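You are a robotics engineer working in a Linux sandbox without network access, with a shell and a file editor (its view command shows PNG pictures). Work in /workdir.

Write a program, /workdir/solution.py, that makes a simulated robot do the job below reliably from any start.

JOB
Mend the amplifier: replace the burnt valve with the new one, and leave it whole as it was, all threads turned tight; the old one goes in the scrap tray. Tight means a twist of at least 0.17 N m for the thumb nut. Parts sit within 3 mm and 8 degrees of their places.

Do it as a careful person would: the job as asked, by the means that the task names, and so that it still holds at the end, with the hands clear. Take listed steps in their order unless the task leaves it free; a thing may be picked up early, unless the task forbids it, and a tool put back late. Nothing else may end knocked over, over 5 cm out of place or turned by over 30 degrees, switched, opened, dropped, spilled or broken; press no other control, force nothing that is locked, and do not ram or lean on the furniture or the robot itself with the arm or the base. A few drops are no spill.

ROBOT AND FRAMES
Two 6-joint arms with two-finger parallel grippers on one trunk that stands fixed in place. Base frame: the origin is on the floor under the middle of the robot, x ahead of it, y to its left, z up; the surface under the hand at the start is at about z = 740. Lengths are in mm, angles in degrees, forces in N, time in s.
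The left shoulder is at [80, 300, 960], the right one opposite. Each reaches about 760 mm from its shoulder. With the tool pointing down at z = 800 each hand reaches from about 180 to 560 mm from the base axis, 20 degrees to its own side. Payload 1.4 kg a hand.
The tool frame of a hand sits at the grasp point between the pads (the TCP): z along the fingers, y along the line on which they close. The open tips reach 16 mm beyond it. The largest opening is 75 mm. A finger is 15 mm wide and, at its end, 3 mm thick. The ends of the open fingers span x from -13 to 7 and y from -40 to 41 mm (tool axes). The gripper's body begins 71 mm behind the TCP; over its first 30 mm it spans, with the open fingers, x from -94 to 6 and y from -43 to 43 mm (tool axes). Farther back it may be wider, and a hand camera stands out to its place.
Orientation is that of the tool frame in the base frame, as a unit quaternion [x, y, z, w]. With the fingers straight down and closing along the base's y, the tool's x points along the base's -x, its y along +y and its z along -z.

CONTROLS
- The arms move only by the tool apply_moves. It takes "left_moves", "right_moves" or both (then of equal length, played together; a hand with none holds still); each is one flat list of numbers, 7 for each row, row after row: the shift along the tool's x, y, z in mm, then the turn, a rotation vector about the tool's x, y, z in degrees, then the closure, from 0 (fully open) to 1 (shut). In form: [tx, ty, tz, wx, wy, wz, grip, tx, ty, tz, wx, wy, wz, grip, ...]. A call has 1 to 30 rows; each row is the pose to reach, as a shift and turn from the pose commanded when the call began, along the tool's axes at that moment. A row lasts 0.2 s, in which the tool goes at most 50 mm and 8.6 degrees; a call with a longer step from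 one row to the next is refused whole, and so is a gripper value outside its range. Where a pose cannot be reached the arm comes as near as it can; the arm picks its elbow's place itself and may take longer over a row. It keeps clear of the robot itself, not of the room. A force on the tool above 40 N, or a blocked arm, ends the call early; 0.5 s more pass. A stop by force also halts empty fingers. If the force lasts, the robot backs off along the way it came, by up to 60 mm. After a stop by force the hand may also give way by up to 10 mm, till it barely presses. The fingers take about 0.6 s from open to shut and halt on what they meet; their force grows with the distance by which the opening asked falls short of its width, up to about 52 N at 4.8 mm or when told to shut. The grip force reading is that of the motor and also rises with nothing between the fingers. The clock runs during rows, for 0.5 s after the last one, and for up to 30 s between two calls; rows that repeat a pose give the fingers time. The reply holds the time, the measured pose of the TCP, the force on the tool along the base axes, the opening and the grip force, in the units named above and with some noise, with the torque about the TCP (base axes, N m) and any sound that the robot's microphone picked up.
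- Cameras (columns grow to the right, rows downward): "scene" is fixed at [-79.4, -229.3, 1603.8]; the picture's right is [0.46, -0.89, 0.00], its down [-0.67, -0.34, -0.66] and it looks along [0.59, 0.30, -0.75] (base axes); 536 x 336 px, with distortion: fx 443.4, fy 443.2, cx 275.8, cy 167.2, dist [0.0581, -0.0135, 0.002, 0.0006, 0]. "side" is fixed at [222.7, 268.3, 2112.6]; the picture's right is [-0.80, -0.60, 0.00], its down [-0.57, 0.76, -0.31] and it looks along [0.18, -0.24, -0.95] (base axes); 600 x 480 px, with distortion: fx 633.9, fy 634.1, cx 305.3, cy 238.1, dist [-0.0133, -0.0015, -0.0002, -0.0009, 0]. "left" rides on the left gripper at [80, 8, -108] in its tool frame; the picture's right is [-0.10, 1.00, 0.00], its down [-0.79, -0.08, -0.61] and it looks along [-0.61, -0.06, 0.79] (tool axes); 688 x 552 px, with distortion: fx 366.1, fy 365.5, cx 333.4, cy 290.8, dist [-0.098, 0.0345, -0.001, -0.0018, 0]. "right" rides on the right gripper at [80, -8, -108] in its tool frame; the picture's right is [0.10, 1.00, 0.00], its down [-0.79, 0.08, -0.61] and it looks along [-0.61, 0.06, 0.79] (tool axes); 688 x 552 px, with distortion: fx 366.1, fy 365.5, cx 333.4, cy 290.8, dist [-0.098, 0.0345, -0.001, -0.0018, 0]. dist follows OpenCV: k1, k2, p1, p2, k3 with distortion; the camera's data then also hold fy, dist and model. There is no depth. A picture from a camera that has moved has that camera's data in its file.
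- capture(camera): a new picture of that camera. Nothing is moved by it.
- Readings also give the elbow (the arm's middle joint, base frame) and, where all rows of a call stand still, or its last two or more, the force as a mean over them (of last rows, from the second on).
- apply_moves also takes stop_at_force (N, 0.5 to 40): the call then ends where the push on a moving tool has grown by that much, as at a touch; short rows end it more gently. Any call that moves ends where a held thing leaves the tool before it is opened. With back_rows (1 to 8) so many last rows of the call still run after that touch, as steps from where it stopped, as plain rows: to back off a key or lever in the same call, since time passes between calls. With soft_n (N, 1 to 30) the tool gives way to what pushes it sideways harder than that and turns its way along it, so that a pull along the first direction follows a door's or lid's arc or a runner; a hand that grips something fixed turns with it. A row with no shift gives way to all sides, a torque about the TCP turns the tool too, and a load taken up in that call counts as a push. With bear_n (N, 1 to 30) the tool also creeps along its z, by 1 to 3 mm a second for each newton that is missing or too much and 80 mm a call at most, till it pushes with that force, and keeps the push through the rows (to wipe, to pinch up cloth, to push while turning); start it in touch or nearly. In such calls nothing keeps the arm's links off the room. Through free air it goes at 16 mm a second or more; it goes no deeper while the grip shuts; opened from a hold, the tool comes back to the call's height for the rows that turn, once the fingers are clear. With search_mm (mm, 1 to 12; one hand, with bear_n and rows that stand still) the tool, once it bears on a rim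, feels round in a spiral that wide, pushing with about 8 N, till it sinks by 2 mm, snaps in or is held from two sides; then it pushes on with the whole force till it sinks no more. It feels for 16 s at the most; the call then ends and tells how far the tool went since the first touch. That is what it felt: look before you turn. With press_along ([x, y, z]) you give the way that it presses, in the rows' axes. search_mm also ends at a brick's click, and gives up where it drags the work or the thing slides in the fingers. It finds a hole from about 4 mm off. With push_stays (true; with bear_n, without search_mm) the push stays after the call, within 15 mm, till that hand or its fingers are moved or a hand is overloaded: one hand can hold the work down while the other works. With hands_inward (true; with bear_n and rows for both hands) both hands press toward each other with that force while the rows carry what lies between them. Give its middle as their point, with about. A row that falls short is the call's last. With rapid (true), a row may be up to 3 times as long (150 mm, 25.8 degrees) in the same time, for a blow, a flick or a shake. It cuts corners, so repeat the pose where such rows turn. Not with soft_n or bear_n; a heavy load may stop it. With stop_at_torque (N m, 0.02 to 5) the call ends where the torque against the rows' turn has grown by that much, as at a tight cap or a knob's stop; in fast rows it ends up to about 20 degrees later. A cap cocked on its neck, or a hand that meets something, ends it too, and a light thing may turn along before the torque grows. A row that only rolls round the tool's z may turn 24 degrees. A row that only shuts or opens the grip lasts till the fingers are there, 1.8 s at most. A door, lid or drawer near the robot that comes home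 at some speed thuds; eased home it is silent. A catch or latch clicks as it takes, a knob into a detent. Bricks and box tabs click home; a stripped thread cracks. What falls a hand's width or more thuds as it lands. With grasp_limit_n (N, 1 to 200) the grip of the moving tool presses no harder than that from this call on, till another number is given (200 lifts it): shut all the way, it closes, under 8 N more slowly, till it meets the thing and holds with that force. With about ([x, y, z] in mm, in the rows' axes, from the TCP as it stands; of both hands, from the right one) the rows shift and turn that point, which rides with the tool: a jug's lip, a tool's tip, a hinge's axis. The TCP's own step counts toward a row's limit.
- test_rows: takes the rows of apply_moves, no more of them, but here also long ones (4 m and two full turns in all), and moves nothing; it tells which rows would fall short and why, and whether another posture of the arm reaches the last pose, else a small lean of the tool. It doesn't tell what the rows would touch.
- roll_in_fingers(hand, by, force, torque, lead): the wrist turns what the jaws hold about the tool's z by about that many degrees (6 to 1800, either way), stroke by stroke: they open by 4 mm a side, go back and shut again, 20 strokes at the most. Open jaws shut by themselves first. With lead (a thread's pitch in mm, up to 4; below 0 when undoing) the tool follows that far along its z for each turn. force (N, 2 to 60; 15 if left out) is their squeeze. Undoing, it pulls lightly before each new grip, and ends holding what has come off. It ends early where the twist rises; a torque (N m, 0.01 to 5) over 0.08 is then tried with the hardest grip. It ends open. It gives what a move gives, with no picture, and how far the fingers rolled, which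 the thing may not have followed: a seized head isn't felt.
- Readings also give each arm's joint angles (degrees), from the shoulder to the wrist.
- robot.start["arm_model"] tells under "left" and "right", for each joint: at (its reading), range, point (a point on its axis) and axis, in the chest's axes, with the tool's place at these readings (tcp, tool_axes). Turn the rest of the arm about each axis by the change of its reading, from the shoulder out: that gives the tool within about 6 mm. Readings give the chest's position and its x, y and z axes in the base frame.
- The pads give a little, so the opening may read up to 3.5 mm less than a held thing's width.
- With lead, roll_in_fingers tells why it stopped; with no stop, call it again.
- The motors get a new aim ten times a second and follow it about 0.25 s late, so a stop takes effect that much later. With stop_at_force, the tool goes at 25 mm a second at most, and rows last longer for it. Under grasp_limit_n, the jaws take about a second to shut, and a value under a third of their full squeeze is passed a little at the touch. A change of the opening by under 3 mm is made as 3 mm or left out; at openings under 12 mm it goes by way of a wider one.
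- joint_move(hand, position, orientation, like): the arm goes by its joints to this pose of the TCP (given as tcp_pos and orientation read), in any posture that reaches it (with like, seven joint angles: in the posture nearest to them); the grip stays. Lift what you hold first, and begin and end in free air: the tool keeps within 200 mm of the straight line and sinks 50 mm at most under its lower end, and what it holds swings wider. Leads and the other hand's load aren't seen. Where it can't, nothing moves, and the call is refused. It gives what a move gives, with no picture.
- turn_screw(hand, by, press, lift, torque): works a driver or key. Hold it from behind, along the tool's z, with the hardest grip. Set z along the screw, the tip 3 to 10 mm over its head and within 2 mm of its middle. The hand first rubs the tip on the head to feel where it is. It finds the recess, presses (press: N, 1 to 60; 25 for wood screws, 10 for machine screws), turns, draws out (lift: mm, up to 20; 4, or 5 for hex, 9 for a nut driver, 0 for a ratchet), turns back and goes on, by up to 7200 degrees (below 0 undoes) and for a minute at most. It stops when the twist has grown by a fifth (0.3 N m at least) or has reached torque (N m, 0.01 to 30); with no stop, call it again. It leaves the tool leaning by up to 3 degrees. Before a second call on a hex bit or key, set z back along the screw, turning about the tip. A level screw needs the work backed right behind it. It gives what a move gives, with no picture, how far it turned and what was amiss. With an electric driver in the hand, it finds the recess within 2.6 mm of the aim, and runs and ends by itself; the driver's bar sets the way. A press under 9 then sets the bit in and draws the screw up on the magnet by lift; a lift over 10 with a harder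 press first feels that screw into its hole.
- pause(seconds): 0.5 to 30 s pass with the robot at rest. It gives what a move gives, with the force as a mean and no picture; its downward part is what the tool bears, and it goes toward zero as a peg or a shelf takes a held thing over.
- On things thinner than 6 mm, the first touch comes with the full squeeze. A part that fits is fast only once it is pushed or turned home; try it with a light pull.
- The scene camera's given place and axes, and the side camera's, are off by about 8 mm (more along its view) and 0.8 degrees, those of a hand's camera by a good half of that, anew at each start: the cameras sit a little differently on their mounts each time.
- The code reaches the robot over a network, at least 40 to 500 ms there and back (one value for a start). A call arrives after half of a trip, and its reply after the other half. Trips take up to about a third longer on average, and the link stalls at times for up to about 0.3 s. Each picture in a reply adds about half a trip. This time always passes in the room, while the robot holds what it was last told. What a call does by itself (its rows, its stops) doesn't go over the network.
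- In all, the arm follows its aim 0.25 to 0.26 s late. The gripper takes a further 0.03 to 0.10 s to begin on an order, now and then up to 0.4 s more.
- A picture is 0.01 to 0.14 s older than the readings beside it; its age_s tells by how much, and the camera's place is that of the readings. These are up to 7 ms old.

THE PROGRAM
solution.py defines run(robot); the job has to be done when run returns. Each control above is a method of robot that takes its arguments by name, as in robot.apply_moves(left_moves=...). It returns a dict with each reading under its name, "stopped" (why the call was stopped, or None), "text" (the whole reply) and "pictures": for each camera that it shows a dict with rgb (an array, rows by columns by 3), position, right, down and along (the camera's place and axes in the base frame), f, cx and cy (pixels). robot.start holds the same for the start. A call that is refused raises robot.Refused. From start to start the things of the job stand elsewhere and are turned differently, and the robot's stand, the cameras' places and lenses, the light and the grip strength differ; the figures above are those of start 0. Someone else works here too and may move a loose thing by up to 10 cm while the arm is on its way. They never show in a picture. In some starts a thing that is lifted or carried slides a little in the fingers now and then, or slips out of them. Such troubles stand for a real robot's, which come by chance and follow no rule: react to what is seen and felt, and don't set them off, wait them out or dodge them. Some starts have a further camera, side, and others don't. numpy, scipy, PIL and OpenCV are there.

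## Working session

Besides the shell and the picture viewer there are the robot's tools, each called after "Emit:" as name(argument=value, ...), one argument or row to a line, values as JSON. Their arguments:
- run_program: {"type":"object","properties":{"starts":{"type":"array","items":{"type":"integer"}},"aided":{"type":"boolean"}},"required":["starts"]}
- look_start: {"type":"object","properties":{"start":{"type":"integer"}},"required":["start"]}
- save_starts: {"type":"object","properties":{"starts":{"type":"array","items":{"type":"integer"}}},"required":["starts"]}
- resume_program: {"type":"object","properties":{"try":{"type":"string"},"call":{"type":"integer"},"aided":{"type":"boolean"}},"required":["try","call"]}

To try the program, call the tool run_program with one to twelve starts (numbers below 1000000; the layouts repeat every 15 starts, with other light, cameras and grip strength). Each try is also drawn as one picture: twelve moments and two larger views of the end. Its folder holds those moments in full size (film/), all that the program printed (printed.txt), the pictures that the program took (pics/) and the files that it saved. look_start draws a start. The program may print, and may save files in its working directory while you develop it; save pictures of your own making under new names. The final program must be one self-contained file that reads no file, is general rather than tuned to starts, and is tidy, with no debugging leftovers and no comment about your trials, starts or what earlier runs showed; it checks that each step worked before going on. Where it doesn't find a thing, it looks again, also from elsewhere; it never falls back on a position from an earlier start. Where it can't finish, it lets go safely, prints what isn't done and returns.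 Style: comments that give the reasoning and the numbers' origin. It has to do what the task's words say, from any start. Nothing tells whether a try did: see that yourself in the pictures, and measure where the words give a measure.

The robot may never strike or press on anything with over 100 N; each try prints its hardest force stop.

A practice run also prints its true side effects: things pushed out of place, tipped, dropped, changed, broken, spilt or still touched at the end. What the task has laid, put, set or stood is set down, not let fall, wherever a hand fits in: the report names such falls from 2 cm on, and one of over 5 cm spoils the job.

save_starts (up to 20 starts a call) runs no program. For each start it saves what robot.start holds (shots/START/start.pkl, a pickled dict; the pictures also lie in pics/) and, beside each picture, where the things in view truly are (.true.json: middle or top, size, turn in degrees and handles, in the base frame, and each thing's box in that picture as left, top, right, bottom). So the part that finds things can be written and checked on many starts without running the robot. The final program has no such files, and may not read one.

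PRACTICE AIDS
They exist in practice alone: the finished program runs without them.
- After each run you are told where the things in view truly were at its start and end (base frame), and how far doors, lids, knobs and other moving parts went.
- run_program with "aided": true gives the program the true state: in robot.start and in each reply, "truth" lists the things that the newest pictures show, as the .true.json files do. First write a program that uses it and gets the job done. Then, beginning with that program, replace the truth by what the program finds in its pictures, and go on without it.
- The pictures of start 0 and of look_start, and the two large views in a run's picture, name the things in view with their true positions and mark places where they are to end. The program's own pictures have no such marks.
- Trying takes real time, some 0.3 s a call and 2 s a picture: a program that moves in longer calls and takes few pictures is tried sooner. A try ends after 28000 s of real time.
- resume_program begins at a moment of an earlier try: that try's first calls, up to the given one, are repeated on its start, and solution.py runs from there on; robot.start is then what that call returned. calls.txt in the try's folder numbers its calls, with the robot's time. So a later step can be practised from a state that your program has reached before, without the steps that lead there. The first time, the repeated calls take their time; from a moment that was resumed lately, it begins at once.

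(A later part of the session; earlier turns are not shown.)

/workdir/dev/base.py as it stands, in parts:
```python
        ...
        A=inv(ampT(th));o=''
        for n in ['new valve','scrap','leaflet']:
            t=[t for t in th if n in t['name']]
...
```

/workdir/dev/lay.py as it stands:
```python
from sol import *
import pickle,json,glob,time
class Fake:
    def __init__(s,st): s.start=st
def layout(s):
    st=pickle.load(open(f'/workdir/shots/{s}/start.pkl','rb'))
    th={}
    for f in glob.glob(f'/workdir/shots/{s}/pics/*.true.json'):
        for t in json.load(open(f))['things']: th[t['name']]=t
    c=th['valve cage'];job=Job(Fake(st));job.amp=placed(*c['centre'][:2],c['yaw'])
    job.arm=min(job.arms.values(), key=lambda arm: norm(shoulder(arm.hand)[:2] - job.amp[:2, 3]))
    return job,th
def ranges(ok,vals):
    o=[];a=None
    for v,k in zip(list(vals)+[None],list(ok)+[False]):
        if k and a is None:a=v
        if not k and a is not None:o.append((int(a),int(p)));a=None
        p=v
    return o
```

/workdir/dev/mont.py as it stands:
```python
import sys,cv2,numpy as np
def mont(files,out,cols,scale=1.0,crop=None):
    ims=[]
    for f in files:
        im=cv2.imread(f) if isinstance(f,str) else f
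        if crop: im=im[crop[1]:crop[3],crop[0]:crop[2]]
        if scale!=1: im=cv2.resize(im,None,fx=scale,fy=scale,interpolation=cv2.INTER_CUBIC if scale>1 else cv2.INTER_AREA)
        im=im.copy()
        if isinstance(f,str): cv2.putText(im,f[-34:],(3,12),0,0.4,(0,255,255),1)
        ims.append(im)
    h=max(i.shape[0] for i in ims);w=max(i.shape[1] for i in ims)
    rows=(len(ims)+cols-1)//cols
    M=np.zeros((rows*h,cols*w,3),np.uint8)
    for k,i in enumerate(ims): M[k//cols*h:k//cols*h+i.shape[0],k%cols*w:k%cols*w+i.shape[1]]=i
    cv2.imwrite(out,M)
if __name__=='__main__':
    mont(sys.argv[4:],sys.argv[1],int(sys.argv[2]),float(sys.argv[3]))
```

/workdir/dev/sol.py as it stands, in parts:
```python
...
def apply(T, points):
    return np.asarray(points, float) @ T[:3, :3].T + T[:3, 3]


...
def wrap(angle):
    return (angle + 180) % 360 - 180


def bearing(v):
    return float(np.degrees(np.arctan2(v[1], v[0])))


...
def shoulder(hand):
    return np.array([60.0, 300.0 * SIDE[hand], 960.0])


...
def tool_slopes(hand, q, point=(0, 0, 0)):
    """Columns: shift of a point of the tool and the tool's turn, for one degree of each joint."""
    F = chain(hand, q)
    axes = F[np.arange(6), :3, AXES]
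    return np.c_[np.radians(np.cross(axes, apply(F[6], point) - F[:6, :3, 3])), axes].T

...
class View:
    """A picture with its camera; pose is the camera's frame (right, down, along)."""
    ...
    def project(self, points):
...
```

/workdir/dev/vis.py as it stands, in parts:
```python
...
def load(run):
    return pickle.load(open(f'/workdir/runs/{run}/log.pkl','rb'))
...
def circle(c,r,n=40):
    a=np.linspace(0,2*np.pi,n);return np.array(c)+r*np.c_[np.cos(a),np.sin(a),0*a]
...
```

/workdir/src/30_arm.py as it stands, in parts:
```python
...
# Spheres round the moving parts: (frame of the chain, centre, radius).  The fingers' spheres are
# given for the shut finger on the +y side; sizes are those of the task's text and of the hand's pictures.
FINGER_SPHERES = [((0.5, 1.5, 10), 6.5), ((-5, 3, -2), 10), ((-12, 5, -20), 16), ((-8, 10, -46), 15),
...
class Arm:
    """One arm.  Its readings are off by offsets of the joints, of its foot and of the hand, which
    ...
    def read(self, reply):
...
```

```bash
cd /workdir && d=$(ls -d runs/* | tail -1); echo $d; grep -v -e ' cal ' -e '    x ' $d/log.txt | grep -v -e gripped | cut -c1-200 | head -120
```

```text
runs/011_start3
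[4 4s] amp [466.66 118.09] -90.08 [0.4311718164233189, 0.29174687989913095]
[26 62s] tips [236.01 263.   434.61 247.5 ] [-0.23 78.6  -0.14] [ 1.99 -0.13  2.33] [ 0.25 -0.58  1.52]
[29 68s] hover 0.53 [-0.99  0.48 -0.29]
[31 73s] down [-0.13  0.22 -0.83] yaw -90.03 open 36.0 0.1 F [3.6, -1.4, 0.6] T [-0.03, 0.07, 0.04] aim-q [ 0.42 -0.75  0.56 -0.53  0.46  0.46]
[31 73s]   settle 0 [ 0.13 -0.22  0.83 -0.26 -0.04  0.03]
[33 80s] pulled [-1.49 -0.67  0.89] yaw 90.33 open 22.3 21.4 F [-6.4, 4.4, -10.3] T [0.0, -0.07, -0.07] aim-q [-0.34 -1.46 -2.44  1.99  0.98 -0.29]
[34 80s] 0 [([471.0, 231.0, 897.0], 82.0, 0), ([471.0, 29.0, 897.0], -90.0, 0)]
[36 88s] down [ 0.04 -0.4   0.29] yaw -90.01 open 36.4 0.0 F [-6.9, -0.3, -0.8] T [0.09, -0.07, 0.05] aim-q [ 0.37  1.12 -0.57  0.31 -0.73  0.74]
[36 88s]   settle 0 [-0.04  0.4  -0.29  0.14 -0.29  0.01]
[38 96s] pulled [-1.19  0.62  2.74] yaw 89.91 open 22.3 23.2 F [-3.7, 2.0, -10.0] T [0.08, 0.03, -0.07] aim-q [-0.31 -1.02 -2.54  2.09  0.46 -0.69]
[39 96s] 1 [([471.0, 231.0, 898.0], -99.0, 0), ([471.0, 29.0, 897.0], -90.0, 0)]
[41 103s] down [-0.17  0.27 -0.59] yaw -89.83 open 36.3 0.1 F [-5.2, -0.7, -1.1] T [0.07, -0.07, 0.0] aim-q [ 0.28  1.27 -1.    0.69 -0.71  0.83]
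[41 103s]   settle 0 [ 0.17 -0.27  0.59  0.13 -0.22 -0.17]
[43 111s] pulled [-1.17 -0.06  2.32] yaw 90.04 open 22.3 23.8 F [-4.2, 2.0, -9.4] T [0.01, 0.11, -0.05] aim-q [-0.35 -1.01 -2.71  2.29  0.77 -0.6 ]
[44 111s] 2 [([471.0, 231.0, 898.0], 81.0, 0), ([471.0, 29.0, 897.0], -90.0, 0)]
[46 118s] down [-0.86 -0.12 -0.06] yaw -90.0 open 36.3 0.0 F [-6.6, -0.9, -1.0] T [0.02, -0.07, 0.04] aim-q [ 0.33  1.26 -0.87  0.39 -0.67  0.74]
[46 118s]   settle 0 [ 0.86  0.12  0.06  0.11 -0.36  0.  ]
[48 126s] pulled [-0.91  0.3   2.97] yaw 90.1 open 22.3 24.6 F [-1.5, 1.7, -7.1] T [0.02, 0.09, -0.08] aim-q [-0.32 -1.03 -2.49  2.07  0.58 -0.5 ]
[49 126s] 3 [([471.0, 231.0, 899.0], -100.0, 0), ([471.0, 29.0, 897.0], -90.0, 0)]
[51 134s] down [-0.83 -0.84 -0.85] yaw -90.18 open 36.3 0.0 F [-6.9, -0.2, -1.2] T [0.07, -0.02, 0.03] aim-q [ 0.49  1.09 -0.87  0.46 -0.8   0.73]
[51 134s]   settle 0 [ 0.83  0.84  0.85 -0.07 -0.38  0.18]
[53 141s] pulled [-1.07  0.85  1.69] yaw 89.97 open 22.3 24.2 F [-6.5, 4.0, -10.5] T [0.0, -0.1, -0.04] aim-q [-0.38 -1.26 -2.36  1.96  0.54 -0.69]
[54 141s] 4 [([471.0, 231.0, 899.0], 80.0, 0), ([471.0, 29.0, 897.0], -90.0, 0)]
[56 149s] down [-0.7  -0.34  0.08] yaw -90.05 open 36.3 0.1 F [-5.7, -0.7, -1.6] T [0.04, -0.05, 0.04] aim-q [ 0.41  1.25 -0.82  0.38 -0.71  0.73]
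[56 149s]   settle 0 [ 0.7   0.34 -0.08  0.03 -0.32  0.05]
[58 157s] pulled [-1.    0.63  3.04] yaw 89.83 open 22.3 24.4 F [-2.1, 1.6, -8.9] T [0.04, 0.07, -0.06] aim-q [-0.33 -0.96 -2.46  2.06  0.49 -0.79]
[59 157s] 5 [([471.0, 231.0, 900.0], -100.0, 0), ([471.0, 29.0, 897.0], -90.0, 0)]
[61 164s] down [-1.03  0.12 -1.5 ] yaw -89.9 open 36.3 0.0 F [-5.2, -0.7, -1.4] T [0.01, -0.06, 0.06] aim-q [ 0.37  1.28 -1.22  0.75 -0.7   0.83]
[61 164s]   settle 0 [ 1.03 -0.12  1.5   0.02 -0.36 -0.1 ]
[63 172s] pulled [-1.07  0.18  1.55] yaw 90.05 open 22.3 24.9 F [-3.0, 2.0, -7.6] T [-0.06, 0.04, -0.09] aim-q [-0.44 -1.19 -2.35  1.99  0.89 -0.68]
[64 172s] 6 [([471.0, 231.0, 900.0], 80.0, 0), ([471.0, 29.0, 897.0], -90.0, 0)]
[66 180s] down [-0.73 -0.15 -0.38] yaw -89.84 open 36.3 0.1 F [-6.7, 0.1, -2.0] T [0.03, -0.1, 0.06] aim-q [ 0.47  1.36 -1.07  0.68 -0.86  1.03]
[66 180s]   settle 0 [ 0.73  0.15  0.38 -0.14 -0.24 -0.16]
[68 187s] pulled [-0.87  0.02  2.77] yaw 90.22 open 22.3 24.4 F [-2.1, 2.3, -7.6] T [-0.11, -0.13, -0.06] aim-q [-0.33 -1.23 -1.96  1.57  0.67 -0.38]
[69 187s] 7 [([471.0, 231.0, 901.0], -100.0, 0), ([471.0, 29.0, 897.0], -90.0, 0)]
[71 195s] down [-0.57 -0.05 -0.06] yaw -90.04 open 36.3 0.1 F [-6.3, -0.4, -1.4] T [0.08, -0.03, 0.06] aim-q [ 0.42  1.21 -0.78  0.37 -0.78  0.81]
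[71 195s]   settle 0 [ 0.57  0.05  0.06 -0.05 -0.32  0.04]
[73 202s] pulled [-0.92  0.2   2.86] yaw 90.06 open 22.3 24.1 F [-3.8, 2.6, -8.7] T [-0.05, -0.08, -0.03] aim-q [-0.35 -1.32 -1.75  1.38  0.68 -0.57]
[74 202s] 8 [([471.0, 231.0, 901.0], 80.0, 0), ([471.0, 29.0, 897.0], -90.0, 0)]
[76 210s] down [-1.    0.05 -0.19] yaw -90.02 open 36.3 0.0 F [-6.4, -0.8, -2.4] T [0.06, -0.06, 0.03] aim-q [ 0.34  1.31 -0.98  0.45 -0.58  0.73]
[76 210s]   settle 0 [ 1.   -0.05  0.19  0.16 -0.35  0.02]
[78 218s] pulled [-1.13  0.52  2.71] yaw 90.13 open 22.3 23.8 F [-7.2, 3.0, -10.3] T [-0.05, -0.08, -0.05] aim-q [-0.34 -1.06 -2.12  1.66  0.57 -0.49]
[79 218s] 9 [([471.0, 231.0, 902.0], -100.0, 0), ([471.0, 29.0, 897.0], -90.0, 0)]
[81 225s] down [-0.47  1.   -0.99] yaw -90.06 open 36.3 0.0 F [-5.9, -0.1, -0.6] T [0.06, -0.04, 0.04] aim-q [ 0.26  1.2  -0.97  0.53 -0.71  0.59]
[81 225s]   settle 0 [ 0.47 -1.    0.99 -0.02 -0.31  0.06]
[83 233s] pulled [-1.15 -0.47  1.99] yaw 89.62 open 22.3 23.0 F [-4.2, 2.3, -7.8] T [-0.02, 0.01, -0.01] aim-q [-0.29 -1.01 -2.31  1.98  0.75 -0.98]
[84 233s] 10 [([471.0, 231.0, 902.0], 79.0, 0), ([471.0, 29.0, 897.0], -90.0, 0)]
[86 241s] down [-0.33  0.69 -0.05] yaw -89.7 open 36.3 0.0 F [-5.9, -1.4, -0.3] T [0.05, -0.06, 0.04] aim-q [ 0.22  1.3  -0.92  0.56 -0.62  0.92]
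[86 241s]   settle 0 [ 0.33 -0.69  0.05  0.07 -0.27 -0.3 ]
[88 249s] pulled [-1.39 -0.53  2.76] yaw 89.72 open 22.3 24.0 F [-4.8, 3.0, -7.4] T [-0.06, 0.08, -0.04] aim-q [-0.28 -0.72 -2.51  2.08  0.77 -0.86]
[89 249s] 11 [([471.0, 231.0, 903.0], -101.0, 0), ([471.0, 29.0, 897.0], -90.0, 0)]
[91 256s] down [-0.18 -0.84 -1.27] yaw -89.93 open 36.3 0.1 F [-6.9, -0.1, -1.2] T [0.05, -0.02, 0.06] aim-q [ 0.47  1.18 -1.    0.79 -0.75  1.02]
[91 256s]   settle 0 [ 0.18  0.84  1.27 -0.09 -0.24 -0.07]
[93 264s] pulled [-0.14  0.19  9.56] yaw 90.05 open 22.3 23.8 F [-1.5, 1.5, -2.4] T [-0.04, 0.0, 0.02] aim-q [-0.43 -0.29 -1.32  0.97  0.81 -0.67]
[94 264s] 12 [([471.0, 231.0, 913.0], 79.0, 1), ([471.0, 29.0, 897.0], -90.0, 0)]
[95 268s] pulled more [-0.34  0.23 30.44] yaw 90.05 open 22.3 23.7 F [-1.4, -0.3, -3.8] T [-0.02, -0.03, 0.01] aim-q [-0.11 -1.22 -0.73  0.41  0.08 -0.1 ]
[96 268s] [([470.0, 231.0, 933.0], 79.0, 0), ([471.0, 29.0, 897.0], -90.0, 0)]
[96 268s] real time 128.55
```

```bash
cd /workdir
ls runs/011_start3/dbg | tail -4; python3 dev/mont.py v/a.png 2 1 $(ls runs/011_start3/dbg/* | tail -3) $(ls runs/011_start3/dbg/*turned* | head -1)
```

```text
0084_020_turned.jpg
0089_021_turned.jpg
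0094_022_turned.jpg
0096_023_off.jpg
```

View /workdir/v/a.png

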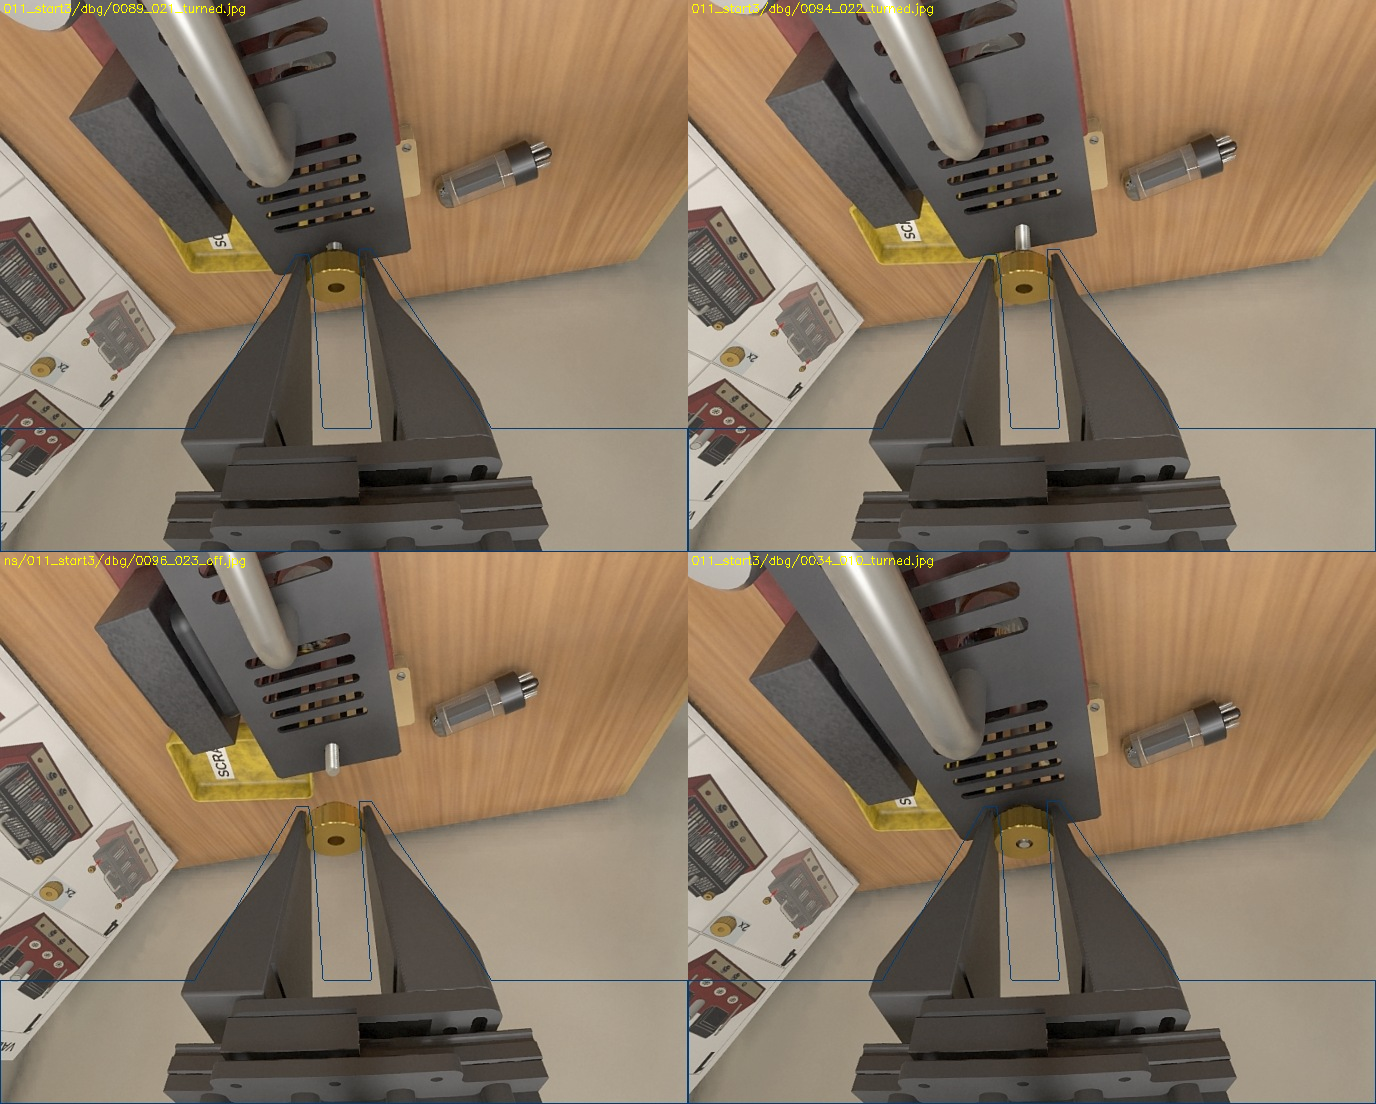

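```bash
cd /workdir/dev && cat > t13.py <<'E'
from lay import *
ims=[]
for s in (0,2,6,9,3,12):
    job,th=layout(s);v=View(job.robot.start['pictures']['side'])
    X,Y=np.meshgrid(np.arange(-450,450,1.5),np.arange(300,-450,-1.5))
    P=apply(job.amp,np.c_[X.ravel(),Y.ravel(),0*X.ravel()+745]);px=v.project(P).reshape(*X.shape,2).astype(np.float32)
    im=cv2.remap(v.rgb[...,::-1].copy(),px[...,0],px[...,1],cv2.INTER_CUBIC)
    f=lambda p:(int((p[0]+450)/1.5),int((300-p[1])/1.5))
    for g in range(-400,401,100):
        for h in range(-400,301,100): cv2.circle(im,f((g,h)),1 if g or h else 3,(255,255,255),-1)
    sh=apply(inv(job.amp),shoulder(job.arm.hand))
    for r in(3,300,450,600): cv2.circle(im,f(sh),int(r/1.5),(255,255,0),1)
    cv2.putText(im,str(s),(5,20),0,.7,(0,255,255),2);ims.append(im)
cv2.imwrite('/workdir/v/a.png',np.vstack([np.hstack(ims[:3]),np.hstack(ims[3:])]))
for s in range(15):
    job,th=layout(s);A=inv(job.amp);y=bearing(job.amp[:2,0])
    print(s,job.arm.hand,apply(A,shoulder(job.arm.hand))[:2].round(),'valve',apply(A,th['new valve']['centre'])[:2].round(),wrap(th['new valve']['yaw']-y),'tray',apply(A,th['amp scrap']['top'])[:2].round(),wrap(th['amp scrap']['yaw']-y))
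E
python3 t13.py
```

```text
0 right [ 350. -166.] valve [-57. -72.] -81.0 tray [-280.   52.] -57.0
1 right [ 350. -166.] valve [-37. -82.] -69.0 tray [-235.   93.] 23.0
2 right [ 349. -216.] valve [-81. -99.] -159.0 tray [-232. -139.] -124.0
3 left [-170. -411.] valve [-206. -108.] 25.0 tray [-218.  116.] -14.0Traceback (most recent call last):
  File "/workdir/dev/t13.py", line 17, in <module>
    print(s,job.arm.hand,apply(A,shoulder(job.arm.hand))[:2].round(),'valve',apply(A,th['new valve']['centre'])[:2].round(),wrap(th['new valve']['yaw']-y),'tray',apply(A,th['amp scrap']['top'])[:2].round(),wrap(th['amp scrap']['yaw']-y))
                                                                                                                                                                          ~~^^^^^^^^^^^^^
KeyError: 'amp scrap'
```

View /workdir/v/a.png

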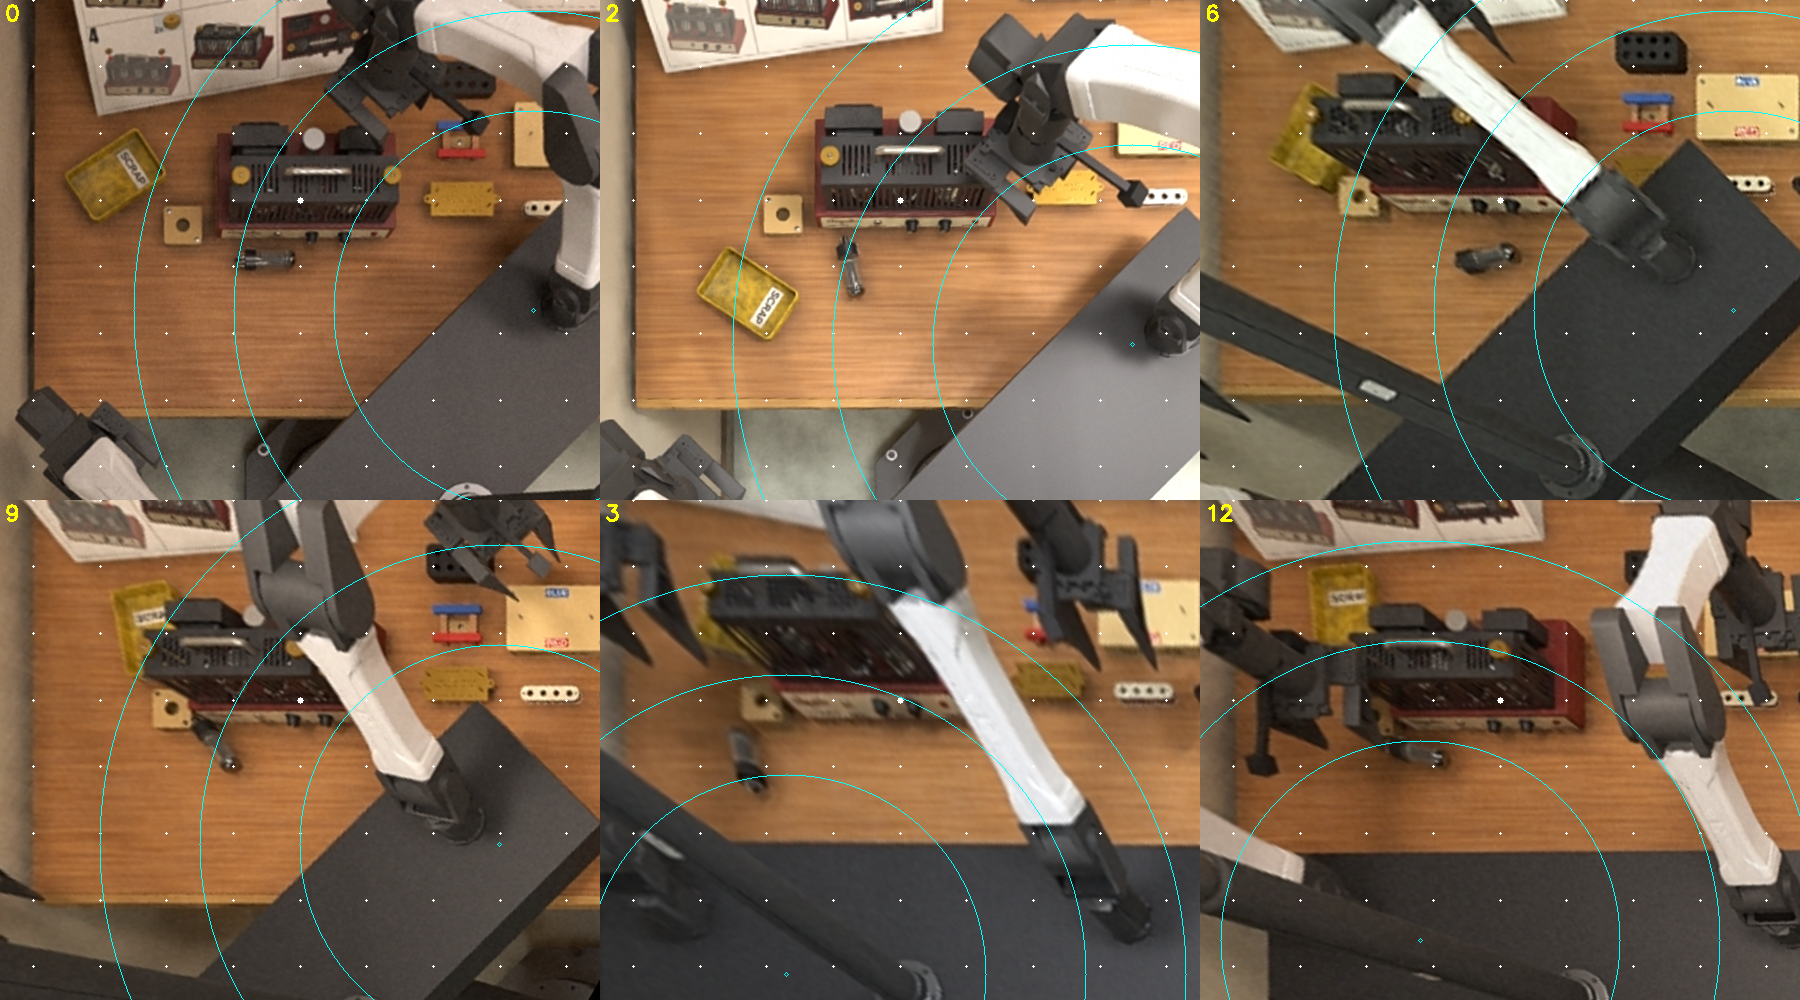

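```bash
cd /workdir/dev && cat > t14.py <<'E'
from lay import *
import sys,re
for run,hand in(('011_start3','left'),('007_start0','right')):
    X=[];Y=[]
    L=pickle.load(open(f'/workdir/runs/{run}/log.pkl','rb'));arm=Arm(Fake(L['start']),hand)
    for l in open(f'/workdir/runs/{run}/log.txt'):
        m=re.match(r'\[(\d+) .*aim-q \[(.*)\]',l)
        if m:
            r=L['log'][int(m[1])-1]['r'];arm.read(r);J=tool_slopes(hand,arm.q)
            tau=-(np.degrees(J[:3]).T/1000@r[hand+'_contact_force']+J[3:].T@r[hand+'_wrist_torque'])
            X.append(np.array(m[2].split(),float));Y.append(tau)
    X=np.array(X);Y=np.array(Y)
    for j in range(6):
        p=np.polyfit(X[:,j],Y[:,j],1);print(run,j+1,'kp Nm/rad',round(np.degrees(p[0]),1),'off',round(p[1],2),'res',(Y[:,j]-np.polyval(p,X[:,j])).std().round(2),'xstd',X[:,j].std().round(2))
    print(np.degrees(np.linalg.lstsq(np.c_[X,X[:,0]*0+1],Y,rcond=None)[0]).T.round(0))
E
python3 t14.py
```

```text
011_start3 1 kp Nm/rad 89.5 off -0.1 res 0.29 xstd 0.3
011_start3 2 kp Nm/rad 63.5 off -1.4 res 1.17 xstd 0.94
011_start3 3 kp Nm/rad 78.6 off -0.32 res 0.56 xstd 0.93
011_start3 4 kp Nm/rad -20.5 off -0.61 res 0.55 xstd 0.79
011_start3 5 kp Nm/rad -7.4 off 0.04 res 0.11 xstd 0.57
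011_start3 6 kp Nm/rad 19.7 off 0.01 res 0.09 xstd 0.59
[[ -4.  11.   6.  -0. -11.  17.   4.]
 [-48.  59. 120.  41.  37.   3.  16.]
 [-17.  32. 146.  68.  55.  -7.   1.]
 [  2.  -6.  66.  36.  31.  -3. -10.]
 [ -0.   1.  -3.  -2.   0.   8.   1.]
 [ -6.   6.  -0.  -4.  -9.   2.   4.]]
007_start0 1 kp Nm/rad 58.3 off -0.07 res 0.25 xstd 0.27
007_start0 2 kp Nm/rad 0.2 off -0.13 res 1.01 xstd 0.86
007_start0 3 kp Nm/rad 76.0 off 0.55 res 0.86 xstd 1.0
007_start0 4 kp Nm/rad -39.5 off -0.13 res 1.01 xstd 0.96
007_start0 5 kp Nm/rad -4.2 off -0.04 res 0.11 xstd 0.48
007_start0 6 kp Nm/rad 11.3 off -0.11 res 0.14 xstd 0.78
[[ 60.   2.  -2.  -7.   6.   0.  -4.]
 [-67.   2.  65.  11. -12.  -5.  31.]
 [-43. -26.  90.  13. -19.  -7.  46.]
 [ -4. -31.  59.   9. -13.  -4.  31.]
 [ 17.   1.  -1.  -2.   5.   2.  -1.]
 [ 19.   2.  -5.  -7.   1.   5.  -6.]]
```

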